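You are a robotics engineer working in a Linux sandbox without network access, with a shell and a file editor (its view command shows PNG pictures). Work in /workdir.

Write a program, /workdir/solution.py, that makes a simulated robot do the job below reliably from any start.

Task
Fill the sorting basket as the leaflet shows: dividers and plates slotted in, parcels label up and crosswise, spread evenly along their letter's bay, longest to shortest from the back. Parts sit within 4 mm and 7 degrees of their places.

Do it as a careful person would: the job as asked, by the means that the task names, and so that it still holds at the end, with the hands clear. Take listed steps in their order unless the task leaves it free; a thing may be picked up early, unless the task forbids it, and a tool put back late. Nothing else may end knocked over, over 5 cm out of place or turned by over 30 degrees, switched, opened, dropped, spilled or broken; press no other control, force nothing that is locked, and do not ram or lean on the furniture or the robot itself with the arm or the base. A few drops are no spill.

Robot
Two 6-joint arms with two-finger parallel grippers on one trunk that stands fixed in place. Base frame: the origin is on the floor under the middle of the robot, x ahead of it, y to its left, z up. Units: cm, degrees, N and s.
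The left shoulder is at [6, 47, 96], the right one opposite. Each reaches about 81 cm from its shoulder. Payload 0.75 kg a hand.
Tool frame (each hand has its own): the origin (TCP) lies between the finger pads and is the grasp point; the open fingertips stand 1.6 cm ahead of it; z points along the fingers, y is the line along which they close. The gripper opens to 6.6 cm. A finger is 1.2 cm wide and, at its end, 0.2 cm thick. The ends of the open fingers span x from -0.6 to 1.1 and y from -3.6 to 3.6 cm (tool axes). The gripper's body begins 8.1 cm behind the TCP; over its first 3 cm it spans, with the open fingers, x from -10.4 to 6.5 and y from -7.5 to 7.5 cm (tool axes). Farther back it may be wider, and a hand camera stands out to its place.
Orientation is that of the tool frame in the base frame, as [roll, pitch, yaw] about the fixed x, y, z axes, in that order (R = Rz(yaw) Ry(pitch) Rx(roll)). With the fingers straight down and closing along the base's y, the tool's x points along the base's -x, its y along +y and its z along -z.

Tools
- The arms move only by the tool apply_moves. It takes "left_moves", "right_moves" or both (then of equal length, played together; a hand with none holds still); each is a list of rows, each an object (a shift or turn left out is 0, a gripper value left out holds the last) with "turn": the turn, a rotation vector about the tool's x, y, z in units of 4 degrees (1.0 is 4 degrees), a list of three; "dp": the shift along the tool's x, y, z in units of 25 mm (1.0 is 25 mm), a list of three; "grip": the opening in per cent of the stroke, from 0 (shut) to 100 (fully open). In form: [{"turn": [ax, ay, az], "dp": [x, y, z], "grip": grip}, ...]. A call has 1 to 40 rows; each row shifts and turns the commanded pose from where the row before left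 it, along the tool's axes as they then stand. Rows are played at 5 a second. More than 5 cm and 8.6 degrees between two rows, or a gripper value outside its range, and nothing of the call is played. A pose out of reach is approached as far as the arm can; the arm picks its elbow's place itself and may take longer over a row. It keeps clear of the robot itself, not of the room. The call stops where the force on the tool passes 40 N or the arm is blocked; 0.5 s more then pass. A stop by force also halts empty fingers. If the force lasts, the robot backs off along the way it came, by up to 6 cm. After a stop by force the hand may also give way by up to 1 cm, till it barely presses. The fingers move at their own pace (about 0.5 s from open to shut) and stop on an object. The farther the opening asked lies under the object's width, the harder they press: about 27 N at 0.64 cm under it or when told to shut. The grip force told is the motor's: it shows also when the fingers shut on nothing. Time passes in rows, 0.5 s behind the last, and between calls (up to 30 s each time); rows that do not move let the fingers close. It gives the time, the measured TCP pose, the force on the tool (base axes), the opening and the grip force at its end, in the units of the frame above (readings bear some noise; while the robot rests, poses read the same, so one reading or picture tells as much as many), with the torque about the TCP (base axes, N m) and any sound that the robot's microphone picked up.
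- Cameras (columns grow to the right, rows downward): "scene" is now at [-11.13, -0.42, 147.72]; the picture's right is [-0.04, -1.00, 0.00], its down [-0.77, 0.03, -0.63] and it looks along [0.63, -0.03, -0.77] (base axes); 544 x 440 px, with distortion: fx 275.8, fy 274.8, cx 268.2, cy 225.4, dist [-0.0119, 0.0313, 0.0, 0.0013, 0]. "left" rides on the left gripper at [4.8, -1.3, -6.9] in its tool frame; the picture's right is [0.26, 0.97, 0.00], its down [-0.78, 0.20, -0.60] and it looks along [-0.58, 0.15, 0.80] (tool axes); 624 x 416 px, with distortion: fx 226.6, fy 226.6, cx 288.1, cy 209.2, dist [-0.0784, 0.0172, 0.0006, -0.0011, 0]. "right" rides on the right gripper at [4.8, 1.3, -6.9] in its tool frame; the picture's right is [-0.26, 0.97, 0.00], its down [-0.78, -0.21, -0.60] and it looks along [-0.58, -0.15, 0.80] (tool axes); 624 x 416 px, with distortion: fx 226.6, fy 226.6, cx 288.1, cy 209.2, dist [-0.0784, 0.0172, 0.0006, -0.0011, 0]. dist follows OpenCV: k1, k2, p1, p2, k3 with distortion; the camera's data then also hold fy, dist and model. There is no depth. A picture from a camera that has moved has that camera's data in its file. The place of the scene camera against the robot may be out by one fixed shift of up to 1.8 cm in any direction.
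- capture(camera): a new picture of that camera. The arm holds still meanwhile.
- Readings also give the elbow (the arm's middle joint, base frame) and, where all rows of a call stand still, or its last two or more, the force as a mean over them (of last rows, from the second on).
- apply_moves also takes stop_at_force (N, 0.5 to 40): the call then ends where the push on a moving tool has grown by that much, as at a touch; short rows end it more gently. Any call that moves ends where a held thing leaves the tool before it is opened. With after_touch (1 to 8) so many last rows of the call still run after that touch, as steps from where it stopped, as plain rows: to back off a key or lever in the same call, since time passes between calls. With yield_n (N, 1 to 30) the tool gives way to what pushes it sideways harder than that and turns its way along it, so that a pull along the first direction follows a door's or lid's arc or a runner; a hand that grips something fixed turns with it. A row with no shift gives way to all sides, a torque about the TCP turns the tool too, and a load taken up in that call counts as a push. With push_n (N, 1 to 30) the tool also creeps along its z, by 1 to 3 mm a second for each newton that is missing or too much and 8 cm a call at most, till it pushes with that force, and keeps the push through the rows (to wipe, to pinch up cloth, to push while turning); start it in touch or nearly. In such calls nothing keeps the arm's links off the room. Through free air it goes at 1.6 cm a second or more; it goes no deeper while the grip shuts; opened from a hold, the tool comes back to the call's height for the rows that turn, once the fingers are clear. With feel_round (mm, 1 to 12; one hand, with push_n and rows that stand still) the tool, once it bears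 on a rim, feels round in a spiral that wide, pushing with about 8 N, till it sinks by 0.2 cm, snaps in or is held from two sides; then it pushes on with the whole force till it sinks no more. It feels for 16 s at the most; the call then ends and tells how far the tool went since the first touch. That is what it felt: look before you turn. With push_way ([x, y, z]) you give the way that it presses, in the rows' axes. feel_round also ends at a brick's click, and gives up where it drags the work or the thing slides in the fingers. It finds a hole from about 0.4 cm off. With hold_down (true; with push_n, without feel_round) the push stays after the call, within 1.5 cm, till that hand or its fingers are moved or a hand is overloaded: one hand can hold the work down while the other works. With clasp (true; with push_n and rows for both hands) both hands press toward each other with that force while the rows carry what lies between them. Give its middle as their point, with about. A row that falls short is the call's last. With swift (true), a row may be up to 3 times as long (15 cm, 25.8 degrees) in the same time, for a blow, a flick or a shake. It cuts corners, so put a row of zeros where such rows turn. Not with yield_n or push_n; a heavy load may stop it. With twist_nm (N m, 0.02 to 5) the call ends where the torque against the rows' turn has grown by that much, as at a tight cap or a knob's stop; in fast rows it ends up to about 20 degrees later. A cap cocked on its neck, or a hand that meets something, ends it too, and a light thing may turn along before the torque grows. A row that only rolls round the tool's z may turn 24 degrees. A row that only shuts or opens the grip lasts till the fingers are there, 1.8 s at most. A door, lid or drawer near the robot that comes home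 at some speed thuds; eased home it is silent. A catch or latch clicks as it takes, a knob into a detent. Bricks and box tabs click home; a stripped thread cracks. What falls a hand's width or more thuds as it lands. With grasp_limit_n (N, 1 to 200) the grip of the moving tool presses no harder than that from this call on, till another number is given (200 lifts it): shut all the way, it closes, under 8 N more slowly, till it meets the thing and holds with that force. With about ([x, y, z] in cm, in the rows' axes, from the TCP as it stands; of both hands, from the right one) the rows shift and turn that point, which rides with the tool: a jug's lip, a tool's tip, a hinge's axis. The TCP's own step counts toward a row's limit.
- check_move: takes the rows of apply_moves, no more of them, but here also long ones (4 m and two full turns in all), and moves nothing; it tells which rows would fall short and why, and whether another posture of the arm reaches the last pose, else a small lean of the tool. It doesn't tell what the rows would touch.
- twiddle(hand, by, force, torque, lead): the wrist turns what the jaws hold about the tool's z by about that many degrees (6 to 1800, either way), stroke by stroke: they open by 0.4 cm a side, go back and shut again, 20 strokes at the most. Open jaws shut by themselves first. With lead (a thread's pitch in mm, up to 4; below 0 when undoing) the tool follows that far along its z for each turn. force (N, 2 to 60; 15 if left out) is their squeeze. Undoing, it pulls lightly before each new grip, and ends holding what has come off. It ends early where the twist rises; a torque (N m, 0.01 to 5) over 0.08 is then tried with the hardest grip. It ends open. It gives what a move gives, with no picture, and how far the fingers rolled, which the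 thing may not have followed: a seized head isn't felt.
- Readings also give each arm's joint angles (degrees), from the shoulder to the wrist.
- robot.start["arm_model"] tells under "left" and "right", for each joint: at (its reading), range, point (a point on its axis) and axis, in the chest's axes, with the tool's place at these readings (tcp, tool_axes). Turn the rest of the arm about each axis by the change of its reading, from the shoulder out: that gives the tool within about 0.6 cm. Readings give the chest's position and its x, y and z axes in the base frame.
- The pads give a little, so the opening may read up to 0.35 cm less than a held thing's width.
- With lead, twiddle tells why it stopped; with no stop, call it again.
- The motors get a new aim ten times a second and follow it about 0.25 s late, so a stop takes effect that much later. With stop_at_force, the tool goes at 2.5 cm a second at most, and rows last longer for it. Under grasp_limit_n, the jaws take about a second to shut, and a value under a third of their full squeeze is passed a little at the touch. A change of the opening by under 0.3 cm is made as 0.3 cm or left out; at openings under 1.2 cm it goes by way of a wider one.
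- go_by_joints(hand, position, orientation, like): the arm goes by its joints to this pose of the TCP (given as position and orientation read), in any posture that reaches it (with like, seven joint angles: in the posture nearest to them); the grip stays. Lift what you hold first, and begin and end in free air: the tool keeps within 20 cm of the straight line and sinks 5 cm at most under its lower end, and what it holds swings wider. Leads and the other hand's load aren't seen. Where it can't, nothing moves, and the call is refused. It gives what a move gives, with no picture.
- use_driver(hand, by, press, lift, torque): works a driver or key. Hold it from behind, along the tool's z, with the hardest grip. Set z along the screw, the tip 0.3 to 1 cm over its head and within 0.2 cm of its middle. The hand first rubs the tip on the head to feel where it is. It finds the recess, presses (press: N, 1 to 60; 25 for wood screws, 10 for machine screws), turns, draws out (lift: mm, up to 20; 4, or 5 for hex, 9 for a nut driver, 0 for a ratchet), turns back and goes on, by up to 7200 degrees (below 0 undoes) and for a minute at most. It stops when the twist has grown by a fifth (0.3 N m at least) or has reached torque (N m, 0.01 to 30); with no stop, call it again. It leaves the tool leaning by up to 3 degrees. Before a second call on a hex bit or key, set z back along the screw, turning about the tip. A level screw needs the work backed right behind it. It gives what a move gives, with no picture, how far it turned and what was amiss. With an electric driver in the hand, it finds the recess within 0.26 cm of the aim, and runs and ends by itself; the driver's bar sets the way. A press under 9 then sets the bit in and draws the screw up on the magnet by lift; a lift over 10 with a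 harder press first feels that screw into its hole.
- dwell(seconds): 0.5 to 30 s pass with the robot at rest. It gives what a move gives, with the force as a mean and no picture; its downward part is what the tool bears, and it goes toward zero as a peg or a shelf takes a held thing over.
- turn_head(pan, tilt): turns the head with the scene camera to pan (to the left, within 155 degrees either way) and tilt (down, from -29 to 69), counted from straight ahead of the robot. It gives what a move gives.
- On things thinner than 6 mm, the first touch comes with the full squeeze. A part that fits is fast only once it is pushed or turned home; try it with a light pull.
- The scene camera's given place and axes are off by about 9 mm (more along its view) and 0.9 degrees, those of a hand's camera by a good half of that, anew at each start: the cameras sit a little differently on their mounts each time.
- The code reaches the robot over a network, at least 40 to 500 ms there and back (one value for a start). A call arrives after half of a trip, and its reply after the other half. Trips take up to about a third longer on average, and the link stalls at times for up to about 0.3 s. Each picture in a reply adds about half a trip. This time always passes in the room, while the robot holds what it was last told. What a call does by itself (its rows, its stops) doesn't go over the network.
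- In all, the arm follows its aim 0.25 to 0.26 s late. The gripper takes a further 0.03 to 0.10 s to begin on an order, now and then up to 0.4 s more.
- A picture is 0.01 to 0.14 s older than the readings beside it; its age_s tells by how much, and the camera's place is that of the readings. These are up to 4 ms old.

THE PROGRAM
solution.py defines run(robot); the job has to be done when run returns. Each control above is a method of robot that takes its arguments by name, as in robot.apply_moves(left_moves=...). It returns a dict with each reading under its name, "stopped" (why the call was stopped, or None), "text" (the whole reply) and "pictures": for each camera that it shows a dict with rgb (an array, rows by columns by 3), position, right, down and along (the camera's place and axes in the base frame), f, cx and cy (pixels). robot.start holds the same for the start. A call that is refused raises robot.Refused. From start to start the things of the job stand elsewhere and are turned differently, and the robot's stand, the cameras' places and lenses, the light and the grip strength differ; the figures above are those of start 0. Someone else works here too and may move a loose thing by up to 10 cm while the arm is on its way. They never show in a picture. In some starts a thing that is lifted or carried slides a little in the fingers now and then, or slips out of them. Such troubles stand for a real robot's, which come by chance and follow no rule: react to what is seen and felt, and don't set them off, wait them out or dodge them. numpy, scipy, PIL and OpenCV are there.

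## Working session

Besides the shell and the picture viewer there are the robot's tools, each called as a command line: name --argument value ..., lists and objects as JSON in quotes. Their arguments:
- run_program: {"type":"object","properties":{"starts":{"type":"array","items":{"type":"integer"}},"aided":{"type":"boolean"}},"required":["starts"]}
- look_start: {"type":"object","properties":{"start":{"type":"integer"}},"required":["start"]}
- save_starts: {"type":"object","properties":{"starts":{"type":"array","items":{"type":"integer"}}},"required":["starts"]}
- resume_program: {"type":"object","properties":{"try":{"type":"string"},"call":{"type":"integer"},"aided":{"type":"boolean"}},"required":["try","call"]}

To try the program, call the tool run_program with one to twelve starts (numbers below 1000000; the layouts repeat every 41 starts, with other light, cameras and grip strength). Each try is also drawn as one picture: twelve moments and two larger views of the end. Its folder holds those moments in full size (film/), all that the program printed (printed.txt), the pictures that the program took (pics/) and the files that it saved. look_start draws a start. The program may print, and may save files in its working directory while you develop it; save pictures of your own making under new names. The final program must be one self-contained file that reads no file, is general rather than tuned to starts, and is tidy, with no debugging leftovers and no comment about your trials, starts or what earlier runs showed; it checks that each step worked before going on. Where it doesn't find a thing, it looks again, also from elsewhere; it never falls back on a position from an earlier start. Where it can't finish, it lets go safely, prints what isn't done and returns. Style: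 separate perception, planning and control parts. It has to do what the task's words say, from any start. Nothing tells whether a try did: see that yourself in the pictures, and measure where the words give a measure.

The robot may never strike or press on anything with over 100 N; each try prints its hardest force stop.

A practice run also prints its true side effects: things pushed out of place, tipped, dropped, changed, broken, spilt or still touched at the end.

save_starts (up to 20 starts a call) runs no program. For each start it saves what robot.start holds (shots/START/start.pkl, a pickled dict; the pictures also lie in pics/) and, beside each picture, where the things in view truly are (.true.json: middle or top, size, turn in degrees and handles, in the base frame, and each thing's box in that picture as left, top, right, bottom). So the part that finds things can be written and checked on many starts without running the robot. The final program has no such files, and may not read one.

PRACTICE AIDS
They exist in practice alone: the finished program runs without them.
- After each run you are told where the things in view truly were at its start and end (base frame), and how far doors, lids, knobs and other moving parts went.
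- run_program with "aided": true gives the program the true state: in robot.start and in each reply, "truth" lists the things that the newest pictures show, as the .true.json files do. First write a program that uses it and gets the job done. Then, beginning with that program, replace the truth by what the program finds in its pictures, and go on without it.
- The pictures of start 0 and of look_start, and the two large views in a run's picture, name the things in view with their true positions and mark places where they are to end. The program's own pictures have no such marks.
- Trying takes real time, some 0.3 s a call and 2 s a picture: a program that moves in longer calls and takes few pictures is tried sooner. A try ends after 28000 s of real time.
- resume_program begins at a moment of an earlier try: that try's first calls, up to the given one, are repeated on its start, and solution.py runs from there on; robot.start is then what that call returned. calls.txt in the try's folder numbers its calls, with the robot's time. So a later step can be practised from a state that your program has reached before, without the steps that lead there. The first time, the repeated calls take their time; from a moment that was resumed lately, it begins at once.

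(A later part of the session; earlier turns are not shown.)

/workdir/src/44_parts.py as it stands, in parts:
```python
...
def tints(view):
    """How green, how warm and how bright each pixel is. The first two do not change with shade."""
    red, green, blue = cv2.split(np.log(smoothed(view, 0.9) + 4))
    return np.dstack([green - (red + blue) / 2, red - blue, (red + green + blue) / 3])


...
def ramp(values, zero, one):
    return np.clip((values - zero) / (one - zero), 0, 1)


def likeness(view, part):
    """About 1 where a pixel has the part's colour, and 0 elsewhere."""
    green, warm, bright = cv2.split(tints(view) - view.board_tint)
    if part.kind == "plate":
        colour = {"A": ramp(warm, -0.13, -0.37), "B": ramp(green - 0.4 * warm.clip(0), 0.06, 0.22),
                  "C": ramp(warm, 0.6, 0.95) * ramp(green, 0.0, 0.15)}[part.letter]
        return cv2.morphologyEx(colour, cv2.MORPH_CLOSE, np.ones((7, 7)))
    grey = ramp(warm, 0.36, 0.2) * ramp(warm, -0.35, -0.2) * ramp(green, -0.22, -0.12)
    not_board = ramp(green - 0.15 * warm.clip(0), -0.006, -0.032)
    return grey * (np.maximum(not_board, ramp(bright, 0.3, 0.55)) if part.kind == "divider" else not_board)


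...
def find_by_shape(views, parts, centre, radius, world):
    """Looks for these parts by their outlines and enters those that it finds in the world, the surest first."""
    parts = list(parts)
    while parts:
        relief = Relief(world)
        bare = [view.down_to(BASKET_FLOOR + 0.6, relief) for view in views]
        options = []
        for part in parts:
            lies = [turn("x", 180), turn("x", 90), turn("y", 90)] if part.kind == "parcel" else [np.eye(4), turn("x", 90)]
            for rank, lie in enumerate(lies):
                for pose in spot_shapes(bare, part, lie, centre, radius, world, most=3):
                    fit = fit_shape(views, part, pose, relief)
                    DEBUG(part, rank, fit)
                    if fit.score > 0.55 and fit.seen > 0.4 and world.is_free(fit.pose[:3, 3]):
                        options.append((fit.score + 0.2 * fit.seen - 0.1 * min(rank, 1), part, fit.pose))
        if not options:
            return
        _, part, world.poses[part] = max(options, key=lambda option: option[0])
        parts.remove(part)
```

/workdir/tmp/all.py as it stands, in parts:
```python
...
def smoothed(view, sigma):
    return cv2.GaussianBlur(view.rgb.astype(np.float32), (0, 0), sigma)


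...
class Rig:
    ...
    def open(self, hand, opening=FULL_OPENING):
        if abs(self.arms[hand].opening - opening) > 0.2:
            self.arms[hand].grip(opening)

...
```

```bash
cd /workdir && cat dev/mk.sh dev/harness.py dev/aid.py dev/e8.py dev/e9.py dev/lib.py dev/t2.py dev/fake.py tmp/l.py
```

```text
#!/bin/bash
cd /workdir; cat src/*.py dev/harness.py dev/aid.py dev/$1.py > solution.py; python3 -m py_compile solution.py

# ---- dev harness
import pickle, time, traceback
np.set_printoptions(precision=2,suppress=True,linewidth=220)
T0=time.time()
def LOG(*a):
    with open('log.txt','a') as f: print(*a,file=f)
DOWN=np.diag([-1.,1,-1,1])
class Spy:
    """records every picture with the truth"""
    def __init__(s,robot): s.r=robot;s.start=robot.start;s.n=0;s.truth={};s.note('',robot.start);s.calls=0;s.tag='';s.rig=None;s.t=0
    def note(s,cam,r):
        for t in r.get('truth',[]):
            k=t['name']
            if 'divider' in k:
                old=[q for q in s.truth if 'divider' in q]
                k=min(old,key=lambda q:np.linalg.norm(np.subtract(s.truth[q]['centre'],t['centre']))) if len(old)==2 else 'divider%d'%len(old)
            s.truth[k]=t
    def __getattr__(s,k):
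        f=getattr(s.r,k)
        def g(**a):
            s.calls+=1;r=f(**a);s.t=r.get('time_s',s.t)
            if r.get('stopped'): LOG('  STOP',s.calls,r['stopped'])
            if k=='capture':
                cam=a['camera'];s.note(cam,r);s.last=r;rig=s.rig;d=dict(pic=r['pictures'][cam],cam=cam,truth=r.get('truth'),tag=s.tag,call=s.calls)
                if rig is not None and rig.world is not None:
                    w=rig.world
                    d.update(opening={h:rig.arms[h].opening for h in HANDS},tools={h:rig.arms[h].tool for h in HANDS},errors={h:m.errors for h,m in rig.calibration.models.items()},told_mount={h:m.told_mount for h,m in rig.calibration.models.items()},basket=w.basket,home=w.home,
                        poses={p.name:q for p,q in w.poses.items()},stands=list(w.stands),held={h:v and (v.part.name,v.grip,v.width) for h,v in rig.held.items()})
                pickle.dump(d,open('v%03d.pkl'%s.n,'wb'));s.n+=1
            return r
        return g

# ---- dev: truth helpers
BY_NAME={p.name:p for p in PARTS};BY_NAME.update({'blue letter plate':PLATES[0],'green letter plate':PLATES[1],'yellow letter plate':PLATES[2]})
def true_pose(t):
    if 'divider' in t['name']: return flat_pose(*t['centre'],wrap(t['yaw']+90,180))
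    return flat_pose(*t['centre'],t['yaw'])@turn('x',180 if t.get('tilt',0)>135 else 0)
def true_world(things,b=None):
    things=list(things)
    for t in things:
        if t['name']=='sorting basket': b=t['centre'][:2]
    w=World(flat_pose(*b,BASKET_FLOOR,0))
    D=sorted([t for t in things if 'divider' in t['name']],key=lambda t:-t['centre'][1])
    for p,t in list(zip(DIVIDERS,D))+[(BY_NAME[t['name']],t) for t in things if t['name'] in BY_NAME]:
        w.poses[p]=true_pose(t)
        if p.kind!='parcel': w.stands.append(stand_of(p,w.poses[p]))
    return w
def gauge(home,b): return home@inverse(flat_pose(b[0],b[1],BASKET_FLOOR,0))
def guarded(f):
    def run(robot):
        try: f(robot)
        except Exception: LOG(traceback.format_exc()[-1500:])
    return run
def seed_world(S,w):
    T=S.truth;b=T['sorting basket']['centre'][:2];S.G=gauge(w.home,b);tw=true_world(T.values(),b)
    w.poses={p:S.G@q for p,q in tw.poses.items()};w.stands=[(S.G@q,h) for q,h in tw.stands]
def truth_for(S,part,near):
    c=[t for t in S.truth.values() if (BY_NAME.get(t['name']) is part) or (part.kind=='divider' and 'divider' in t['name'])]
    if not c: return None
    return min(c,key=lambda t:np.linalg.norm(apply(S.G,[t['centre']])[0]-near[:3,3]))
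def truth_error(S,part,pose,fresh=True):
    t=truth_for(S,part,pose)
    if t is None or (fresh and not any(t is x for x in S.last.get('truth',[]))): return 'unseen'
    p=S.G@true_pose(t)
    return 'truth-est %s yaw %.0f tilt %s (est tilt %.0f)'%((p-pose)[:3,3],wrap(yaw_of(p)-yaw_of(pose)),t.get('tilt'),np.degrees(np.arccos(np.clip(pose[2,2],-1,1))))
class TrueEyes:
    def __init__(s,rig,S): s.rig,s.S=rig,S
    def floor(s,v):
        w=s.rig.world;f=sight_floor(v,w.basket,1.5)
        if f is None: return 'no floor'
        B=v.pose@inverse(f.camera);mid=shift(*f.middle);e=to_vector(inverse(w.basket@mid)@B@mid)
        if f.holes>80 and abs(e[:2]).max()<.4: w.move_basket(w.basket@mid@flat_pose(e[0],e[1],0,e[5])@inverse(mid))
        return 'floor %d lead %.0f %s'%(f.holes,f.lead,e)
    def confirm(s,part,hand):
        s.S.tag='confirm '+part.name;v=s.rig.picture(hand);w=s.rig.world
        p=s.S.G@true_pose(truth_for(s.S,part,w.poses[part]))
        if abs(wrap(yaw_of(p)-yaw_of(w.poses[part])))>150: p=p@turn('z',180)
        w.poses[part]=p;return p
    def check_grip(s,hand):
        h=s.rig.held[hand];s.S.tag='grip '+h.part.name;v=s.rig.picture(hand)
        LOG('  v%d grip'%(s.S.n-1),truth_error(s.S,h.part,v.tool@inverse(h.grip)),s.floor(v))
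    def check_offer(s,giver):
        h=s.rig.held[giver];s.S.tag='offer '+h.part.name;v=s.rig.picture(other(giver))
        LOG('  v%d offer'%(s.S.n-1),truth_error(s.S,h.part,s.rig.arms[giver].tool@inverse(h.grip)))
    def result(s,part,hand):
        s.S.tag='result '+part.name;s.rig.open(hand);v=s.rig.picture(hand);f=s.floor(v);w=s.rig.world
        LOG('  v%d RESULT'%(s.S.n-1),truth_error(s.S,part,w.poses[part]),f)
def describe(st):
    if isinstance(st,Handover): return 'handover to %s at %s'%(st.hand,st.pose[:3,3])
    G=st.pose@st.grip
    return '%s axis %s pad %s lean %.0f tip %.0f at %s'%(st.hand,'xyz'[np.argmax(abs(st.grip[:3,1]))],apply(st.grip,[PAD])[0],np.degrees(np.arccos(np.clip(-G[2,2],-1,1))),difference(G,st.tool)[1],st.pose[:3,3])
@guarded
def run(robot):
    S=Spy(robot);rig=Rig(S);S.rig=rig
    ti=rig.take_in
    def take(view,doubt):
        s=sight_floor(view,rig.world.basket,doubt)
        e=s and to_vector(inverse(rig.world.basket)@view.pose@inverse(s.camera))
        r=ti(view,doubt)
        if S.tag!='cal' or not r: LOG(S.n-1,view.hand[0],s and (s.holes,round(s.lead)),e,r,rig.world.basket[:2,3],'%.2f'%yaw_of(rig.world.basket))
        return r
    rig.take_in=take
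    S.tag='cal';rig.calibrate();w=rig.world
    for h in HANDS: rig.park(h)
    S.tag='scene';rig.overview()
    seed_world(S,w)
    S.tag='survey'
    for h in HANDS:
        spots=[(-11,29),(-11,41),(1,41),(1,29),(13,29),(13,41),(17,10)] if h=='left' else [(-11,-28),(-8,-38),(8,-38),(2,-27),(12,-27)]
        for x,y in spots:
            try:
                o=rig.viewpoints(h,(w.board@shift(x,y,3))[:3,3],(22,26,31),BOARD_TOP+15)
                rig.look_from(h,o,0.2*o.distance+0.002*o.tilt**2)
            except Trouble as e: LOG(x,y,e)
    S.tag='slide';b=w.basket[:2,3]
    goal=w.home@shift(max(40-b[0],-13),np.clip(-3-b[1],-2,2))
    h=rig.slide_basket(goal);LOG('goal',goal[:2,3],yaw_of(goal))
    for k in (h,other(h)): rig.study_floor(k,2,2.0)
    LOG(S.t,time.time()-T0)
    h=rig.slide_basket(w.home);rig.study_floor(h,1,2.0);rig.park(h);LOG('home',w.home[:2,3],yaw_of(w.home))
@guarded
def run(robot):
    S=Spy(robot);rig=Rig(S);S.rig=rig
    S.tag='cal';rig.calibrate();w=rig.world
    for h in HANDS: rig.park(h)
    S.tag='scene';rig.overview();seed_world(S,w)
    S.tag='slide';b=w.basket[:2,3]
    if b[0]>43:
        h=rig.slide_basket(w.home@shift(max(40-b[0],-13),np.clip(-3-b[1],-2,2)))
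        for k in (h,other(h)): rig.study_floor(k,2,2.0)
    E=TrueEyes(rig,S);H=Handler(rig,E)
    for p in PARTS:
        if p not in w.poses: continue
        LOG(p.name,'t=%.0f'%S.t,'real %.0f'%(time.time()-T0),'call',S.calls)
        try:
            for it in range(5):
                P=Planner(w,p,w.target(p));hand=next((h for h in HANDS if rig.held[h]),None)
                if hand is None:
                    st=P.from_rest(w.poses[p]);LOG(' pick',describe(st));H.pick(p,st);continue
                st=P.from_hand(hand,rig.held[hand].grip,rig.held[hand].width);LOG(' then',describe(st))
                if isinstance(st,Handover): H.hand_over(hand,st);continue
                done=difference(st.pose,w.target(p))[0]<.01
                H.put(st);E.result(p,hand)
                if done: break
        except Trouble as e:
            LOG('TROUBLE',e)
            if any(rig.held.values()): break
    for h in HANDS: rig.park(h)
    S.tag='end';rig.overview()
import glob,pickle,sys,time
sys.path.insert(0,'/workdir');sys.path.insert(0,'/workdir/dev')
exec(compile(''.join(open(f).read() for f in sorted(glob.glob('/workdir/src/*.py'))),'/workdir/tmp/all.py','exec'))
open('/workdir/tmp/all.py','w').write(''.join(open(f).read() for f in sorted(glob.glob('/workdir/src/*.py'))))
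np.set_printoptions(precision=2,suppress=True,linewidth=220)
from mont import mont
from truth import truth
def load(f): return pickle.load(open(f,'rb'))
exec(open('/workdir/dev/aid.py').read())
def views_of(d,tag=None):
    out=[]
    for f in sorted(glob.glob(d+'/v*.pkl')):
        r=load(f);r['n']=int(f[-7:-4])
        if tag is None or r['tag'].startswith(tag): out.append(r)
    return out
def cal_of(r):
    C=Calibration.__new__(Calibration);C.sightings=[];C.baskets=[];C.fingers={}
    C.models={h:ArmModel(h,r['told_mount'][h],e if e.ndim==2 else np.array([e[:6],0*e[:6],0*e[:6],e[6:]])) for h,e in r['errors'].items()}
    return C
def view_of(r,C=None):
    if r['cam']=='scene': return View(r['pic'])
    return (C or cal_of(r)).correct(View(r['pic'],r['cam'],r['opening'][r['cam']]))
def recal(d):
    """new-style calibration for an old run"""
    A=views_of(d);V=[r for r in A if r['tag']=='cal' and r['cam']!='scene'];last=A[len(V)+1];C=cal_of(last);C.new_basket_place(last['home'])
    for r in V:
        s=sight_floor(view_of(r,C),last['home'],1.5)
        if s and s.lead>4: C.sightings.append((s,0))
    B=C._fit()
    for h in 2*HANDS: B=C.add_fingers(h)
    return C,B
def crop_overlay(v,shapes,centre,half=70,z=4,gain=1.4,lines=()):
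    c=np.round(v.project(np.array([centre],float))[0]).astype(int)
    M=np.array([[z,0,(half-c[0])*z],[0,z,(half-c[1])*z]],float)
    im=cv2.warpAffine(v.rgb[...,::-1].copy(),M,(2*half*z,2*half*z),flags=cv2.INTER_CUBIC);im=(255*(im/255.)**(1/gain)).astype(np.uint8)
    for pts,col in shapes:
        p=v.project(outline_samples(v,pts,120)[0])@M[:,:2].T+M[:,2];cv2.polylines(im,[np.round(p).astype(np.int32)],True,col,1,cv2.LINE_AA)
    for pts,col in lines:
        for p in v.project(pts)@M[:,:2].T+M[:,2]: cv2.circle(im,tuple(np.round(p).astype(int)),1,col,-1)
    return im
PART={p.name:p for p in PARTS}
def held_of(r):
    for h in HANDS:
        if r['held'][h]: n,g,w=r['held'][h];return h,PART[n],r['tools'][h]@inverse(g)
exec(open('/workdir/dev/lib.py').read())
def lean(r): 
    G=r.pose@r.grip
    return 'l%d/t%d'%(round(np.degrees(np.arccos(np.clip(-G[2,2],-1,1)))),round(difference(G,r.tool)[1]))
def ax(g): return 'xyz'[np.argmax(abs(g[:3,1]))]
def sim(s,verbose=True):
    T,b=truth(s);w=true_world(T.values(),b);out=[]
    miss=[p.name for p in PARTS if p not in w.poses]
    x=max(40,b[0]-13);w.basket=flat_pose(x,b[1]+np.clip(-3-b[1],-2,2),BASKET_FLOOR,0);t0=time.time()
    for p in PARTS:
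        if p not in w.poses: continue
        txt=p.name.split()[0 if p.kind!='plate' else 1]+':'
        try:
            for it in range(4):
                P=Planner(w,p,w.target(p));r=P.from_rest(w.poses[p]);h,g,wd=r.hand,r.grip,r.width
                txt+=' %.0f %s%s(%s)'%(P.plan.cost,h[0],ax(g),lean(r))
                for k in range(3):
                    st=P.from_hand(h,g,wd)
                    if isinstance(st,Handover): h,g,wd=st.hand,st.grip,st.width;txt+='>>%s%s'%(h[0],ax(g))
                    else: break
                w.poses[p]=st.pose;done=difference(st.pose,w.target(p))[0]<.01
                txt+='->%s(%s)'%('T' if done else 'R%d,%d'%tuple(st.pose[:2,3]),lean(st))
                if done: break
        except Trouble as e:
            txt+=' FAIL';w.poses[p]=w.target(p)
        out.append(txt)
    print(s,b,miss,'%.0fs'%(time.time()-t0),' | '.join(out),flush=True)
if __name__=='__main__':
    for s in map(int,sys.argv[1:]): sim(s)
# dry run with an ideal robot (catches crashes)
exec(open('/workdir/dev/lib.py').read())
st=load('shots/0/start.pkl');T,b=truth(0)
class Fake:
    start=st
    def __init__(s): s.T={h:read_tool(st,h) for h in HANDS};s.w={h:6.6 for h in HANDS}
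    def apply_moves(s,**k):
        r={'stopped':None}
        for h in HANDS:
            for row in k.get(h+'_moves',[]):
                s.T[h]=s.T[h]@from_vector(np.r_[np.array(row.get('dp',[0,0,0]))*2.5,np.array(row.get('turn',[0,0,0]))*4]);s.w[h]=row.get('grip',s.w[h]/.066)*.066
            r.update({h+'_position':s.T[h][:3,3],h+'_orientation':Rotation.from_matrix(s.T[h][:3,:3]).as_euler('xyz',degrees=True),h+'_width':s.w[h],h+'_wrist_force':[0,0,0]})
        return r
    def capture(s,camera):
        p=dict(st['pictures'][camera])
        if camera!='scene':
            C=s.T[camera]@inverse(read_tool(st,camera))@View(p).pose;p.update(right=C[:3,0],down=C[:3,1],along=C[:3,2],position=C[:3,3])
        return {'pictures':{camera:p}}
LOG=print
if __name__=='__main__':
    rig=Rig(Fake());rig.take_in=lambda v,d:(print(v.hand,v.joints,v.pose[:3,3]) or True);t=time.time();rig.calibrate();print(time.time()-t)
    rig.slide_basket(shift(-13)@rig.world.basket)
exec(open('/workdir/dev/lib.py').read())
seen=set();MAPS=[]
def DEBUG(part,rank,fit):
    q=min(tw,key=lambda q:np.linalg.norm((tw[q]-fit.pose)[:2,3]));e=np.linalg.norm((tw[q]-fit.pose)[:2,3])
    k=(part.name,rank,q.name,e<1)
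    if fit.score>.2 and k not in seen and VERB: seen.add(k);print('     ',part.name,rank,'on',q.name,'%.1f score %.2f seen %.2f'%(e,fit.score,fit.seen))
VERB=len(sys.argv)>2
for s in map(int,sys.argv[1].split(',')):
    d='runs/014_start%d'%s;C,B=recal(d);T,b=truth(s);G=gauge(B,b);seen=set()
    tw={p:G@q for p,q in true_world(T.values(),b).poses.items()};w=World(B)
    V=[view_of(r,C) for r in views_of(d,'survey')];t0=time.time()
    for h in HANDS:
        vs=[v for v in V if v.hand==h];tint=board_tint(vs,w)
        for v in vs: v.board_tint=tint
        c=(w.board@shift(0,34*SIDE[h]))[:3,3]
        w.poses.update(find_labelled(vs,[p for p in PARCELS if p not in w.poses],c,26,w))
    t1=time.time()
    for kind in ('plate','divider','parcel'):
        for h in HANDS[::-1]:
            find_by_shape([v for v in V if v.hand==h],[p for p in PARTS if p not in w.poses and p.kind==kind],(w.board@shift(0,34*SIDE[h]))[:3,3],26,w)
    print(s,'%.0f %.0f s'%(t1-t0,time.time()-t1))
    for p in PARTS:
        if p not in w.poses: print('  MISSING',p.name);continue
        q=tw[p] if p.kind!='divider' else min((tw[x] for x in DIVIDERS),key=lambda q:np.linalg.norm((q-w.poses[p])[:3,3]))
        print('  %s %s %.0f%s;'%(p.name[:7],(q-w.poses[p])[:2,3],wrap(yaw_of(q)-yaw_of(w.poses[p]),360 if p.kind=='parcel' and q[2,2]>0 else 180),'' if abs(q[2,2]-w.poses[p][2,2])<.3 else ' LIE'),end='')
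    print()
```

```bash
cd /workdir && cat tmp/n.py | head -60; python3 - <<'E'
import re
s=open('src/44_parts.py').read()
s=s.replace("np.log(smoothed(view, 0.9) + 4)","np.log(smoothed(view, 1.2) + 4)")
s=s.replace("not_board = ramp(green - 0.15 * warm.clip(0), -0.006, -0.032)","not_board = ramp(green - 0.15 * warm.clip(0) + 0.02 * bright.clip(-0.8, 0), -0.006, -0.034)")
s=s.replace("if fit.score > 0.55 and","if fit.score > (0.4 if part.kind == \"parcel\" else 0.5) and")
open('src/44_parts.py','w').write(s)
E
(python3 tmp/l.py 0,4 > tmp/o1.txt &  python3 tmp/l.py 9,12 > tmp/o2.txt; wait; cat tmp/o1.txt tmp/o2.txt)
```

```text
exec(open('/workdir/dev/lib.py').read())
cases=[]
for s in (0,4,9,12):
    d='runs/014_start%d'%s;C,B=recal(d);T,b=truth(s);G=gauge(B,b)
    w=World(B);w.poses={p:G@q for p,q in true_world(T.values(),b).poses.items()}
    V=[view_of(r,C) for r in views_of(d,'survey')]
    for h in HANDS:
        vs=[v for v in V if v.hand==h];tint=board_tint(vs,w)
        for v in vs: v.board_tint=tint
    for p in PARCELS:
        if p not in w.poses: continue
        rel=Relief(w,p);P=w.poses[p]
        vs=[v for v in V if np.linalg.norm(v.pose[:3,3]-P[:3,3])<28 and sample(v.free,v.project(apply(P,box_corners(p.size/2)))).min()>.9][:2]
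        for v in vs: cases.append((p,v.down_to(BOARD_TOP+.7,rel),P))
def test(name,sig,dk,lo,hi):
    R={}
    for p,v,P in cases:
        r,g,b=cv2.split(np.log(smoothed(v,sig)+4));green,warm,bright=g-(r+b)/2-v.board_tint[0],r-b-v.board_tint[1],(r+g+b)/3-v.board_tint[2]
        e=(ramp(warm,.36,.2)*ramp(warm,-.35,-.2)*ramp(green,-.22,-.12)*ramp(green-.15*warm.clip(0)+dk*bright.clip(-.8,0),lo,hi)).astype(np.float32)
        f=fit_outline([v],[e],shape_of(p),P@flat_pose(.3,-.3,0,4),ON_LEVEL,reaches=(.9,.6,.45,.45,.45))
        R.setdefault(p.name[:4],[]).append((f.score,np.linalg.norm((f.pose-P)[:2,3])))
    print(name,' '.join('%s %.2f/%.2f e%.2f'%(k,np.mean(v,0)[0],np.min(v,0)[0],np.mean(v,0)[1]) for k,v in R.items() if k in ('flat','long','squa','wide','thic','shor')))
for a in [(.9,0,-.006,-.032),(1.4,0,-.004,-.028),(.9,.02,-.008,-.036),(1.3,.02,-.006,-.034),(1.3,.035,-.006,-.036),(1.3,.02,0,-.036),(1.8,.02,0,-.036)]: test(str(a).ljust(28),*a)
0 14 21 s
  left di [0.15 0.07] -0;  right d [0.07 0.07] -0;  plate A [0.13 0.06] -0;  plate B [0.13 0.04] -0;  plate C [0.18 0.02] 1;  thick p [ 0.22 -0.24] 2;  flat pa [ 0.15 -0.01] 0;  tiny pa [ 0.25 -0.21] -1;  roll pa [0.23 0.  ] -0;  long pa [ 0.23 -0.15] -0;  short p [ 0.19 -0.01] -1;  slim pa [ 0.25 -0.11] 1;  wide pa [0.19 0.01] 1;  square  [ 0.18 -0.04] -0;  stubby  [ 0.13 -0.17] -1;
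4 13 20 s
  left di [-0.04  0.13] -0;  right d [-0.08  0.13] -0;  plate A [-0.12  0.02] -0;  plate B [-0.15  0.02] -1;  plate C [-0.06  0.01] 1;  thick p [-0.04 -0.01] 2;  flat pa [-0.01 -0.01] 0;9 14 20 s
  left di [0.12 0.18] -0;  right d [-0.04 -0.12] 0;  plate A [-0.09  0.05] -0;  plate B [-0.22  0.01] -1;  plate C [-0.1   0.04] -1;  thick p [ 0.09 -0.09] 2;  flat pa [-0.02 -0.17] 2;  tiny pa [ 0.03 -0.05] -1;  roll pa [ 0.04 -0.05] -0;  long pa [ 0.03 -0.05] -0;  short p [ 0.04 -0.02] -1;  slim pa [-0.   -0.07] 0;  wide pa [0.05 0.  ] 2;  square  [ 0.07 -0.03] 1;  stubby  [ 0.04 -0.07] -1;
12 15 14 s
  left di [-0.02  0.12] 0;  right d [ 0.09 -0.05] 0;  plate A [0.04 0.07] -1;  plate B [-0.05  0.02] -1;  plate C [0.03 0.07] 0;  thick p [ 0.11 -0.04] 2;  flat pa [ 0.07 -0.  ] 2;  tiny pa [ 0.05 -0.04] -1;  roll pa [ 0.02 -0.04] -0;  long pa [ 0.05 -0.16] -0;  short p [0.06 0.  ] -1;  slim pa [ 0.04 -0.05] 0;  wide pa [0.08 0.02] 1;  square  [12.74 45.85] 86 LIE;  stubby  [ 0.05 -0.05] -1;Traceback (most recent call last):
  File "/workdir/tmp/l.py", line 24, in <module>
    q=tw[p] if p.kind!='divider' else min((tw[x] for x in DIVIDERS),key=lambda q:np.linalg.norm((q-w.poses[p])[:3,3]))
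      ~~^^^
KeyError: Part(name='tiny parcel', kind='parcel', size=array([4.7, 2.9, 1.8]), place=array([[ 0.  ,  1.  ,  0.  , -9.48],
       [-1.  ,  0.  ,  0.  , 11.17],
       [ 0.  ,  0.  ,  1.  ,  0.9 ],
       [ 0.  ,  0.  ,  0.  ,  1.  ]]), letter='A')
```

```bash
cd /workdir && sed -i 's/        q=tw\[p\] if p.kind/        if p not in tw: print("  notruth",p.name,end="");continue\n        q=tw[p] if p.kind/' tmp/l.py && (python3 tmp/l.py 4 v > tmp/o1.txt &  python3 tmp/l.py 12 v > tmp/o2.txt; wait; cat tmp/o1.txt tmp/o2.txt)
```

```text
      plate A 0 on plate A 0.1 score 0.80 seen 1.00
      plate B 0 on plate B 0.2 score 0.88 seen 0.81
      plate B 1 on plate B 3.4 score 0.28 seen 0.59
      plate C 0 on plate C 0.1 score 0.88 seen 0.94
      plate C 1 on plate C 1.9 score 0.24 seen 0.96
      left divider 0 on right divider 0.1 score 0.82 seen 0.70
      left divider 0 on left divider 0.2 score 0.55 seen 0.66
      left divider 1 on right divider 1.6 score 0.30 seen 0.81
      right divider 0 on right divider 0.1 score 0.82 seen 0.70
      right divider 0 on left divider 0.2 score 0.55 seen 0.66
      right divider 1 on right divider 1.6 score 0.30 seen 0.81
      flat parcel 0 on flat parcel 0.0 score 0.58 seen 0.96
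      flat parcel 0 on flat parcel 2.5 score 0.28 seen 0.82
      flat parcel 1 on flat parcel 0.5 score 0.28 seen 0.97
      long parcel 0 on flat parcel 0.7 score 0.21 seen 0.96
      long parcel 1 on flat parcel 0.7 score 0.24 seen 0.94
      square parcel 0 on flat parcel 0.7 score 0.22 seen 0.99
      square parcel 1 on flat parcel 0.6 score 0.34 seen 0.95
      long parcel 0 on long parcel 0.1 score 0.57 seen 1.00
      long parcel 1 on long parcel 0.3 score 0.34 seen 1.00
      long parcel 2 on square parcel 1.2 score 0.34 seen 0.79
      long parcel 2 on long parcel 0.8 score 0.34 seen 0.96
      square parcel 0 on square parcel 0.1 score 0.54 seen 1.00
      square parcel 0 on long parcel 1.3 score 0.32 seen 1.00
      square parcel 1 on long parcel 1.0 score 0.25 seen 1.00
      square parcel 1 on square parcel 0.4 score 0.31 seen 1.00
      square parcel 2 on square parcel 0.5 score 0.27 seen 1.00
      square parcel 2 on long parcel 0.8 score 0.24 seen 0.98
4 16 21 s
  left di [-0.04  0.13] -0;  right d [-0.08  0.13] -0;  plate A [-0.12  0.02] -0;  plate B [-0.15  0.02] -1;  plate C [-0.06  0.01] 1;  thick p [-0.04 -0.01] 2;  flat pa [-0.01 -0.01] 0;  notruth tiny parcel  roll pa [-0.07 -0.07] -0;  long pa [-0.1  -0.05] -0;  short p [-0.08  0.02] -1;  slim pa [ 0.01 -0.01] 0;  wide pa [-0.05  0.04] 1;  square  [-0.07 -0.04] 0;  stubby  [-0.14  0.01] -2;
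      plate A 0 on plate A 0.1 score 0.72 seen 1.00
      plate B 0 on plate B 0.1 score 0.85 seen 0.85
      plate C 0 on plate C 0.1 score 0.83 seen 1.00
      left divider 0 on left divider 0.1 score 0.60 seen 0.81
      left divider 0 on right divider 0.1 score 0.81 seen 0.75
      left divider 1 on right divider 2.0 score 0.23 seen 0.86
      right divider 0 on left divider 0.1 score 0.60 seen 0.81
      right divider 0 on right divider 0.1 score 0.81 seen 0.75
      right divider 1 on right divider 2.0 score 0.23 seen 0.86
      flat parcel 0 on flat parcel 0.1 score 0.49 seen 0.96
      flat parcel 1 on flat parcel 0.5 score 0.33 seen 0.95
      flat parcel 1 on left divider 8.4 score 0.22 seen 0.31
      flat parcel 2 on flat parcel 1.5 score 0.20 seen 0.79
      flat parcel 2 on right divider 7.6 score 0.21 seen 0.32
      long parcel 1 on flat parcel 0.7 score 0.24 seen 0.91
      long parcel 0 on long parcel 0.2 score 0.63 seen 0.96
      long parcel 0 on square parcel 1.5 score 0.42 seen 0.73
      long parcel 1 on long parcel 0.1 score 0.21 seen 0.98
      long parcel 2 on square parcel 0.9 score 0.25 seen 0.89
      long parcel 2 on long parcel 0.7 score 0.30 seen 0.88
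12 17 15 s
  left di [-0.02  0.12] 0;  right d [ 0.09 -0.05] 0;  plate A [0.04 0.07] -1;  plate B [-0.05  0.02] -1;  plate C [0.03 0.07] 0;  thick p [ 0.11 -0.04] 2;  flat pa [ 0.07 -0.  ] 2;  tiny pa [ 0.05 -0.04] -1;  roll pa [ 0.02 -0.04] -0;  long pa [ 0.05 -0.16] -0;  short p [0.06 0.  ] -1;  slim pa [ 0.04 -0.05] 0;  wide pa [0.08 0.02] 1;  square  [12.74 45.85] 86 LIE;  stubby  [ 0.05 -0.05] -1;
```

```bash
cd /workdir && cat dev/truth.py; (python3 dev/t2.py $(seq 0 2 39) > tmp/p1.txt 2>&1 &  python3 dev/t2.py $(seq 1 2 39) > tmp/p2.txt 2>&1 &) ; sleep 240; cat tmp/p1.txt tmp/p2.txt | cut -c1-900
```

```text
import json,glob,numpy as np
def truth(s):
    out={}
    for f in sorted(glob.glob(f'shots/{s}/**/*.true.json',recursive=True)):
        for x in json.load(open(f))['things']:
            n=x['name']
            if 'divider' in n: n='divider%d'%round(x['centre'][1])
            out[n]=x
    if 'sorting basket' in out: b=np.array(out['sorting basket']['centre'][:2])
    else: b=np.array(out['blue letter plate']['centre'][:2])-[3.8,-27.5]
    return out,b
0 [56.2  1. ] [] 24s left: 2 ry(l30/t0)->T(l30/t0) | right: 0 ry(l0/t0)->T(l0/t0) | A: FAIL | B: 12 rx(l30/t0)->R58,-12(l30/t0) 3 rx(l60/t0)->T(l60/t0) | C: 3 ry(l40/t0)->T(l40/t0) | thick: 3 ly(l0/t0)->T(l0/t13) | flat: 10 ry(l20/t0)>>ly->T(l0/t7) | tiny: 9 ly(l0/t13)->T(l0/t19) | roll: 1 ly(l0/t0)->T(l0/t0) | long: 12 ly(l0/t0)>>ry->T(l10/t13) | short: 1 ly(l10/t0)->T(l10/t0) | slim: 3 ly(l10/t0)->T(l10/t13) | wide: 4 ry(l10/t0)->T(l10/t13) | square: 7 ly(l0/t0)>>ry->T(l0/t0) | stubby: 23 ly(l30/t0)>>ry->R43,-29(l40/t0) 3 ry(l0/t0)->T(l0/t13)
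2 [46.2  6. ] [] 12s left: 8 ry(l40/t0)>>ly->T(l10/t0) | right: 0 ry(l0/t0)->T(l0/t0) | A: FAIL | B: 12 ry(l40/t0)->R55,-7(l40/t0) 5 rx(l70/t0)->T(l70/t0) | C: 2 ry(l40/t0)->T(l40/t0) | thick: 3 ly(l0/t0)->T(l0/t13) | flat: 10 ry(l20/t0)>>ly->T(l0/t7) | tiny: 4 ly(l0/t0)->T(l0/t19) | roll: 2 ly(l0/t0)->T(l0/t0) | long: FAIL | short: 0 ly(l0/t0)->T(l0/t0) | slim: 2 ly(l0/t0)->T(l0/t13) | wide: 3 ry(l10/t0)->T(l10/t13) | square: 7 ly(l0/t0)>>ry->T(l0/t0) | stubby: 6 ly(l20/t0)->T(l20/t13)
4 [61.2  1. ] ['tiny parcel'] 17s left: 4 ry(l30/t0)->T(l30/t0) | right: 0 ry(l10/t0)->T(l10/t0) | A: FAIL | B: 15 rx(l40/t0)->R63,-12(l40/t0) 5 rx(l70/t0)->T(l70/t0) | C: FAIL | thick: 6 ly(l0/t7)->T(l0/t13) | flat: 10 ry(l20/t0)>>ly->T(l0/t13) | roll: 1 ly(l0/t0)->T(l0/t0) | long: 14 ly(l0/t0)>>ry->T(l20/t19) | short: 4 ly(l10/t0)->T(l10/t13) | slim: 4 ly(l10/t0)->T(l10/t13) | wide: 4 ry(l10/t0)->T(l10/t13) | square: 7 ly(l0/t0)>>ry->T(l0/t0) | stubby: 28 ly(l20/t25)>>ry->R57,-26(l50/t0) 4 ry(l0/t0)->T(l0/t13)
6 [51.2 -4. ] [] 20s left: 1 ry(l20/t0)->T(l20/t0) | right: 0 ry(l0/t0)->T(l0/t0) | A: 11 ry(l50/t0)->R55,-3(l50/t0) 3 ly(l60/t0)->T(l60/t0) | B: 3 ry(l50/t0)->T(l50/t0) | C: 1 ry(l20/t0)->T(l20/t0) | thick: 3 ly(l0/t0)->T(l0/t13) | flat: 9 ry(l0/t0)>>ly->T(l0/t7) | tiny: 10 ly(l10/t7)->T(l10/t19) | roll: 4 ly(l10/t0)->T(l10/t0) | long: 12 ly(l0/t0)>>ry->T(l0/t13) | short: 1 ly(l10/t0)->T(l10/t0) | slim: 3 ly(l10/t0)->T(l10/t13) | wide: 2 ry(l0/t0)->T(l0/t13) | square: 8 ly(l10/t0)>>ry->T(l0/t0) | stubby: 17 ly(l30/t0)>>ry->R44,-31(l40/t0) 3 ry(l0/t0)->T(l0/t7)
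8 [46.2  1. ] [] 23s left: 1 ry(l20/t0)->T(l20/t0) | right: 0 ry(l0/t0)->T(l0/t0) | A: 11 ry(l50/t0)->R55,-1(l50/t0) 3 ly(l60/t0)->T(l60/t0) | B: 2 ry(l50/t0)->T(l50/t0) | C: 1 ry(l30/t0)->T(l30/t0) | thick: 3 ly(l0/t0)->T(l0/t13) | flat: 10 ry(l20/t0)>>ly->T(l0/t7) | tiny: 4 ly(l0/t0)->T(l0/t19) | roll: 1 ly(l0/t0)->T(l0/t0) | long: FAIL | short: 1 ly(l10/t0)->T(l10/t0) | slim: 2 ly(l0/t0)->T(l0/t13) | wide: 3 ry(l10/t0)->T(l10/t13) | square: 7 ly(l0/t0)>>ry->T(l0/t0) | stubby: 20 ly(l50/t0)>>ry->R42,-29(l20/t0) 3 ry(l0/t0)->T(l0/t7)
10 [56.2  6. ] [] 13s left: 9 ry(l50/t0)>>ly->T(l10/t0) | right: 1 ry(l10/t0)->T(l10/t0) | A: FAIL | B: FAIL | C: FAIL | thick: 3 ly(l0/t0)->T(l0/t13) | flat: 10 ry(l20/t0)>>ly->T(l0/t7) | tiny: 11 lx(l20/t0)->R58,45(l20/t0) 4 ly(l0/t0)->T(l0/t19) | roll: 1 ly(l0/t0)->T(l0/t0) | long: FAIL | short: 0 ly(l0/t0)->T(l0/t0) | slim: 2 ly(l0/t0)->T(l0/t13) | wide: 4 ry(l10/t0)->T(l10/t13) | square: 7 ly(l0/t0)>>ry->T(l0/t0) | stubby: 9 ly(l20/t7)->T(l20/t13)
12 [41.2 -9. ] [] 11s left: 0 ry(l0/t0)->T(l0/t0) | right: 0 ry(l0/t0)->T(l0/t0) | A: 11 ry(l10/t0)->R55,-18(l10/t0) 5 rx(l70/t0)->T(l70/t0) | B: 2 ry(l40/t0)->T(l40/t0) | C: 0 ry(l10/t0)->T(l10/t0) | thick: 3 ly(l0/t0)->T(l0/t13) | flat: 9 ry(l0/t0)>>ly->T(l0/t7) | tiny: 6 ly(l10/t0)->T(l10/t19) | roll: 7 ly(l0/t7)->T(l0/t0) | long: 13 ly(l10/t0)>>ry->T(l0/t13) | short: 2 ly(l20/t0)->T(l20/t0) | slim: 4 ly(l10/t0)->T(l10/t13) | wide: 4 ry(l0/t7)->T(l0/t13) | square: 8 ly(l10/t0)>>ry->T(l0/t0) | stubby: 18 ly(l60/t0)>>ry->T(l10/t13)
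14 [51.2  1. ] [] 23s left: 1 ry(l20/t0)->T(l20/t0) | right: 0 ry(l0/t0)->T(l0/t0) | A: 11 ry(l50/t0)->R55,-1(l50/t0) 3 ly(l60/t0)->T(l60/t0) | B: 4 ry(l50/t0)->T(l50/t0) | C: 1 ry(l30/t0)->T(l30/t0) | thick: 3 ly(l0/t0)->T(l0/t13) | flat: 10 ry(l20/t0)>>ly->T(l0/t7) | tiny: 6 ly(l0/t7)->T(l0/t19) | roll: 1 ly(l0/t0)->T(l0/t0) | long: FAIL | short: 1 ly(l10/t0)->T(l10/t0) | slim: 2 ly(l0/t0)->T(l0/t13) | wide: 4 ry(l10/t0)->T(l10/t13) | square: 7 ly(l0/t0)>>ry->T(l0/t0) | stubby: 25 ly(l30/t7)>>ry->R41,-29(l40/t7) 3 ry(l0/t0)->T(l0/t7)
16 [56.2 -9. ] [] 23s left: 1 ry(l10/t0)->T(l10/t0) | right: 0 ry(l0/t0)->T(l0/t0) | A: FAIL | B: 3 rx(l40/t0)->T(l40/t0) | C: 2 rx(l20/t0)->T(l20/t0) | thick: 5 ly(l10/t0)->T(l10/t13) | flat: 9 ry(l0/t0)>>ly->T(l0/t13) | tiny: 16 lx(l30/t7)->R61,30(l30/t0) 4 ly(l0/t0)->T(l0/t19) | roll: 5 ly(l0/t0)->T(l0/t7) | long: 12 ly(l0/t0)>>ry->T(l0/t13) | short: 4 ly(l20/t0)->T(l20/t7) | slim: 5 ly(l20/t0)->T(l20/t13) | wide: 2 ry(l0/t0)->T(l0/t13) | square: 7 ly(l10/t0)>>ry->T(l0/t0) | stubby: 21 ly(l40/t13)>>ry->R46,-36(l30/t0) 3 ry(l0/t0)->T(l0/t13)
18 [51.2 -4. ] [] 22s left: 1 ry(l20/t0)->T(l20/t0) | right: 0 ry(l0/t0)->T(l0/t0) | A: 11 ry(l50/t0)->R55,-3(l50/t0) 3 ly(l60/t0)->T(l60/t0) | B: 3 ry(l50/t0)->T(l50/t0) | C: 1 ry(l20/t0)->T(l20/t0) | thick: 3 ly(l0/t0)->T(l0/t13) | flat: 9 ry(l0/t0)>>ly->T(l0/t7) | tiny: 10 ly(l10/t7)->T(l10/t19) | roll: 3 ly(l10/t0)->T(l10/t0) | long: 12 ly(l0/t0)>>ry->T(l0/t13) | short: 1 ly(l10/t0)->T(l10/t0) | slim: 3 ly(l10/t0)->T(l10/t13) | wide: 2 ry(l0/t0)->T(l0/t13) | square: 8 ly(l10/t0)>>ry->T(l0/t0) | stubby: 17 ly(l50/t0)>>ry->R44,-31(l20/t0) 3 ry(l0/t0)->T(l0/t7)
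20 [ 41.2 -14. ] ['stubby parcel'] 21s left: 0 ry(l0/t0)->T(l0/t0) | right: 0 ry(l0/t0)->T(l0/t0) | A: 2 ry(l50/t0)->T(l50/t0) | B: 1 ry(l30/t0)->T(l30/t0) | C: 0 ry(l0/t0)->T(l0/t0) | thick: 5 ly(l0/t0)->T(l0/t13) | flat: 10 ry(l0/t0)>>ly->T(l0/t7) | tiny: 7 ly(l10/t0)->T(l10/t19) | roll: 3 ly(l10/t0)->T(l10/t0) | long: 12 ly(l10/t0)>>ry->T(l0/t13) | short: 10 ly(l20/t0)->T(l20/t25) | slim: 18 ly(l40/t0)>>ry->R37,-41(l30/t0) 2 ry(l0/t0)->T(l0/t13) | wide: 4 ry(l0/t7)->T(l0/t13) | square: 7 ly(l10/t0)>>ry->T(l0/t0)
22 [56.2 -4. ] [] 21s left: 1 ry(l20/t0)->T(l20/t0) | right: 0 ry(l0/t0)->T(l0/t0) | A: FAIL | B: 4 rx(l50/t0)->T(l50/t0) | C: 2 rx(l20/t0)->T(l20/t0) | thick: 3 ly(l0/t0)->T(l0/t13) | flat: 9 ry(l0/t0)>>ly->T(l0/t7) | tiny: 16 ly(l10/t25)->T(l10/t19) | roll: 4 ly(l10/t0)->T(l10/t0) | long: 12 ly(l0/t0)>>ry->T(l10/t13) | short: 2 ly(l20/t0)->T(l20/t0) | slim: 3 ly(l10/t0)->T(l10/t13) | wide: 2 ry(l0/t0)->T(l0/t13) | square: 7 ly(l10/t0)>>ry->T(l0/t0) | stubby: 17 ly(l30/t0)>>ry->R43,-31(l40/t0) 3 ry(l0/t0)->T(l0/t13)
1 [46.2 -9. ] [] 33s left: 0 ry(l0/t0)->T(l0/t0) | right: 0 ry(l0/t0)->T(l0/t0) | A: 11 ry(l10/t0)->R55,-18(l10/t0) 5 rx(l70/t0)->T(l70/t0) | B: 2 ry(l40/t0)->T(l40/t0) | C: 0 ry(l10/t0)->T(l10/t0) | thick: 3 ly(l0/t0)->T(l0/t13) | flat: 9 ry(l0/t0)>>ly->T(l0/t7) | tiny: 11 ly(l10/t0)->R48,30(l10/t0) 4 ly(l0/t0)->T(l0/t19) | roll: 5 ly(l10/t0)->T(l10/t0) | long: 12 ly(l0/t0)>>ry->T(l0/t13) | short: 2 ly(l20/t0)->T(l20/t0) | slim: 4 ly(l10/t0)->T(l10/t13) | wide: 2 ry(l0/t0)->T(l0/t13) | square: 8 ly(l10/t0)>>ry->T(l0/t0) | stubby: 17 ly(l50/t0)>>ry->R42,-36(l20/t0) 3 ry(l0/t0)->T(l0/t7)
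3 [56.2  1. ] [] 25s left: 2 ry(l30/t0)->T(l30/t0) | right: 0 ry(l0/t0)->T(l0/t0) | A: FAIL | B: 12 rx(l30/t0)->R58,-12(l30/t0) 3 rx(l60/t0)->T(l60/t0) | C: 3 ry(l40/t0)->T(l40/t0) | thick: 3 ly(l0/t0)->T(l0/t13) | flat: 10 ry(l20/t0)>>ly->T(l0/t7) | tiny: 12 lx(l30/t0)->R58,40(l30/t0) 4 ly(l0/t0)->T(l0/t19) | roll: 1 ly(l0/t0)->T(l0/t0) | long: 12 ly(l0/t0)>>ry->T(l10/t13) | short: 1 ly(l10/t0)->T(l10/t0) | slim: 3 ly(l10/t0)->T(l10/t13) | wide: 4 ry(l10/t0)->T(l10/t13) | square: 7 ly(l0/t0)>>ry->T(l0/t0) | stubby: 23 ly(l30/t7)>>ry->R52,-26(l40/t0) 4 ry(l0/t0)->T(l0/t13)
5 [51.2 -4. ] [] 23s left: 1 ry(l20/t0)->T(l20/t0) | right: 0 ry(l0/t0)->T(l0/t0) | A: 11 ry(l50/t0)->R55,-3(l50/t0) 3 ly(l60/t0)->T(l60/t0) | B: 3 ry(l50/t0)->T(l50/t0) | C: 1 ry(l20/t0)->T(l20/t0) | thick: 3 ly(l0/t0)->T(l0/t13) | flat: 9 ry(l0/t0)>>ly->T(l0/t7) | tiny: 10 ly(l10/t7)->T(l10/t19) | roll: 3 ly(l0/t7)->T(l0/t0) | long: 15 ly(l10/t0)>>ry->T(l0/t13) | short: 1 ly(l10/t0)->T(l10/t0) | slim: 3 ly(l10/t0)->T(l10/t13) | wide: 2 ry(l0/t0)->T(l0/t13) | square: 8 ly(l10/t0)>>ry->T(l0/t0) | stubby: 17 ly(l50/t0)>>ry->R44,-31(l20/t0) 3 ry(l0/t0)->T(l0/t7)
7 [56.2 -9. ] ['stubby parcel'] 13s left: 1 ry(l10/t0)->T(l10/t0) | right: 0 ry(l0/t0)->T(l0/t0) | A: FAIL | B: 3 rx(l40/t0)->T(l40/t0) | C: 2 rx(l20/t0)->T(l20/t0) | thick: 4 ly(l0/t0)->T(l0/t13) | flat: 9 ry(l0/t0)>>ly->T(l0/t13) | tiny: 15 lx(l30/t7)->R61,30(l30/t0) 4 ly(l0/t0)->T(l0/t19) | roll: 5 ly(l0/t0)->T(l0/t7) | long: 12 ly(l0/t0)>>ry->T(l0/t13) | short: 4 ly(l20/t0)->T(l20/t7) | slim: 5 ly(l20/t0)->T(l20/t13) | wide: 2 ry(l0/t0)->T(l0/t13) | square: 7 ly(l10/t0)>>ry->T(l0/t0)
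9 [51.2  6. ] [] 17s left: 8 ry(l40/t0)>>ly->T(l10/t0) | right: 0 ry(l0/t0)->T(l0/t0) | A: FAIL | B: 13 rx(l30/t0)->R55,-7(l30/t0) 5 rx(l70/t0)->T(l70/t0) | C: 2 ry(l40/t0)->T(l40/t0) | thick: 3 ly(l0/t0)->T(l0/t13) | flat: 10 ry(l20/t0)>>ly->T(l0/t7) | tiny: 6 ly(l0/t0)->T(l0/t19) | roll: 1 ly(l0/t0)->T(l0/t0) | long: FAIL | short: 0 ly(l0/t0)->T(l0/t0) | slim: 2 ly(l0/t0)->T(l0/t13) | wide: 4 ry(l10/t0)->T(l10/t13) | square: 7 ly(l0/t0)>>ry->T(l0/t0) | stubby: 14 lx(l20/t0)->R47,45(l20/t0) 6 ly(l20/t0)->T(l20/t13)
11 [46.2 -4. ] [] 22s left: 1 ry(l10/t0)->T(l10/t0) | right: 0 ry(l0/t0)->T(l0/t0) | A: 11 ry(l50/t0)->R55,-3(l50/t0) 3 ly(l60/t0)->T(l60/t0) | B: 2 ry(l50/t0)->T(l50/t0) | C: 1 ry(l20/t0)->T(l20/t0) | thick: 3 ly(l0/t0)->T(l0/t13) | flat: 9 ry(l0/t0)>>ly->T(l0/t7) | tiny: 8 ly(l10/t0)->T(l10/t19) | roll: 9 ly(l0/t19)->T(l0/t0) | long: 12 ly(l0/t0)>>ry->T(l0/t13) | short: 1 ly(l10/t0)->T(l10/t0) | slim: 3 ly(l10/t0)->T(l10/t13) | wide: 2 ry(l0/t0)->T(l0/t13) | square: 8 ly(l10/t0)>>ry->T(l0/t0) | stubby: 17 ly(l50/t0)>>ry->R42,-31(l20/t0) 3 ry(l0/t0)->T(l0/t7)
13 [46.2  6. ] [] 12s left: 8 ry(l40/t0)>>ly->T(l10/t0) | right: 0 ry(l0/t0)->T(l0/t0) | A: FAIL | B: 12 ry(l40/t0)->R55,-7(l40/t0) 5 rx(l70/t0)->T(l70/t0) | C: 2 ry(l40/t0)->T(l40/t0) | thick: 3 ly(l0/t0)->T(l0/t13) | flat: 10 ry(l20/t0)>>ly->T(l0/t7) | tiny: 4 ly(l0/t0)->T(l0/t19) | roll: 1 ly(l0/t0)->T(l0/t0) | long: FAIL | short: 0 ly(l0/t0)->T(l0/t0) | slim: 2 ly(l0/t0)->T(l0/t13) | wide: 3 ry(l10/t0)->T(l10/t13) | square: 7 ly(l0/t0)>>ry->T(l0/t0) | stubby: 7 ly(l20/t0)->T(l20/t13)
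15 [ 51.2 -14. ] [] 24s left: 0 ry(l0/t0)->T(l0/t0) | right: 0 ry(l0/t0)->T(l0/t0) | A: 2 ry(l50/t0)->T(l50/t0) | B: 2 rx(l20/t0)->T(l20/t0) | C: 0 ry(l0/t0)->T(l0/t0) | thick: 5 ly(l0/t0)->T(l0/t13) | flat: 10 ry(l0/t0)>>ly->T(l0/t7) | tiny: 16 ly(l10/t25)->T(l10/t19) | roll: 5 ly(l0/t0)->T(l0/t7) | long: 12 ly(l0/t0)>>ry->T(l0/t13) | short: 8 ly(l20/t0)->T(l20/t25) | slim: 15 ly(l60/t0)>>ry->T(l10/t13) | wide: 2 ry(l0/t0)->T(l0/t13) | square: 7 ly(l10/t0)>>ry->T(l0/t0) | stubby: 17 ly(l40/t0)>>ry->R47,-41(l30/t0) 3 ry(l0/t0)->T(l0/t7)
17 [46.2 -4. ] [] 21s left: 1 ry(l10/t0)->T(l10/t0) | right: 0 ry(l0/t0)->T(l0/t0) | A: 11 ry(l50/t0)->R55,-3(l50/t0) 3 ly(l60/t0)->T(l60/t0) | B: 2 ry(l50/t0)->T(l50/t0) | C: 1 ry(l20/t0)->T(l20/t0) | thick: 3 ly(l0/t0)->T(l0/t13) | flat: 9 ry(l0/t0)>>ly->T(l0/t7) | tiny: 7 ly(l10/t0)->T(l10/t19) | roll: 3 ly(l10/t0)->T(l10/t0) | long: 12 ly(l0/t0)>>ry->T(l0/t13) | short: 1 ly(l10/t0)->T(l10/t0) | slim: 3 ly(l0/t0)->T(l0/t13) | wide: 2 ry(l0/t0)->T(l0/t13) | square: 8 ly(l10/t0)>>ry->T(l0/t0) | stubby: 17 ly(l50/t0)>>ry->R42,-31(l20/t0) 3 ry(l0/t0)->T(l0/t7)
19 [51.2 -4. ] [] 21s left: 1 ry(l20/t0)->T(l20/t0) | right: 0 ry(l0/t0)->T(l0/t0) | A: 11 ry(l50/t0)->R55,-3(l50/t0) 3 ly(l60/t0)->T(l60/t0) | B: 3 ry(l50/t0)->T(l50/t0) | C: 1 ry(l20/t0)->T(l20/t0) | thick: 3 ly(l0/t0)->T(l0/t13) | flat: 9 ry(l0/t0)>>ly->T(l0/t7) | tiny: 10 ly(l10/t7)->T(l10/t19) | roll: 4 ly(l10/t0)->T(l10/t0) | long: 12 ly(l0/t0)>>ry->T(l0/t13) | short: 2 ly(l10/t0)->T(l10/t0) | slim: 3 ly(l10/t0)->T(l10/t13) | wide: 2 ry(l0/t0)->T(l0/t13) | square: 8 ly(l10/t0)>>ry->T(l0/t0) | stubby: 17 ly(l30/t0)>>ry->R44,-31(l40/t0) 3 ry(l0/t0)->T(l0/t7)
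21 [41.2 -4. ] [] 22s left: 1 ry(l10/t0)->T(l10/t0) | right: 0 ry(l0/t0)->T(l0/t0) | A: 11 ry(l50/t0)->R55,-3(l50/t0) 3 ly(l60/t0)->T(l60/t0) | B: 2 ry(l50/t0)->T(l50/t0) | C: 1 ry(l20/t0)->T(l20/t0) | thick: 3 ly(l0/t0)->T(l0/t13) | flat: 9 ry(l0/t0)>>ly->T(l0/t7) | tiny: 6 ly(l10/t0)->T(l10/t19) | roll: 3 ly(l10/t0)->T(l10/t0) | long: 13 ly(l0/t0)>>ry->T(l0/t13) | short: 1 ly(l10/t0)->T(l10/t0) | slim: 3 ly(l10/t0)->T(l10/t13) | wide: 4 ry(l0/t7)->T(l0/t13) | square: 8 ly(l10/t0)>>ry->T(l0/t0) | stubby: 17 ly(l20/t0)>>ry->R37,-31(l50/t0) 3 ry(l0/t0)->T(l0/t7)
```

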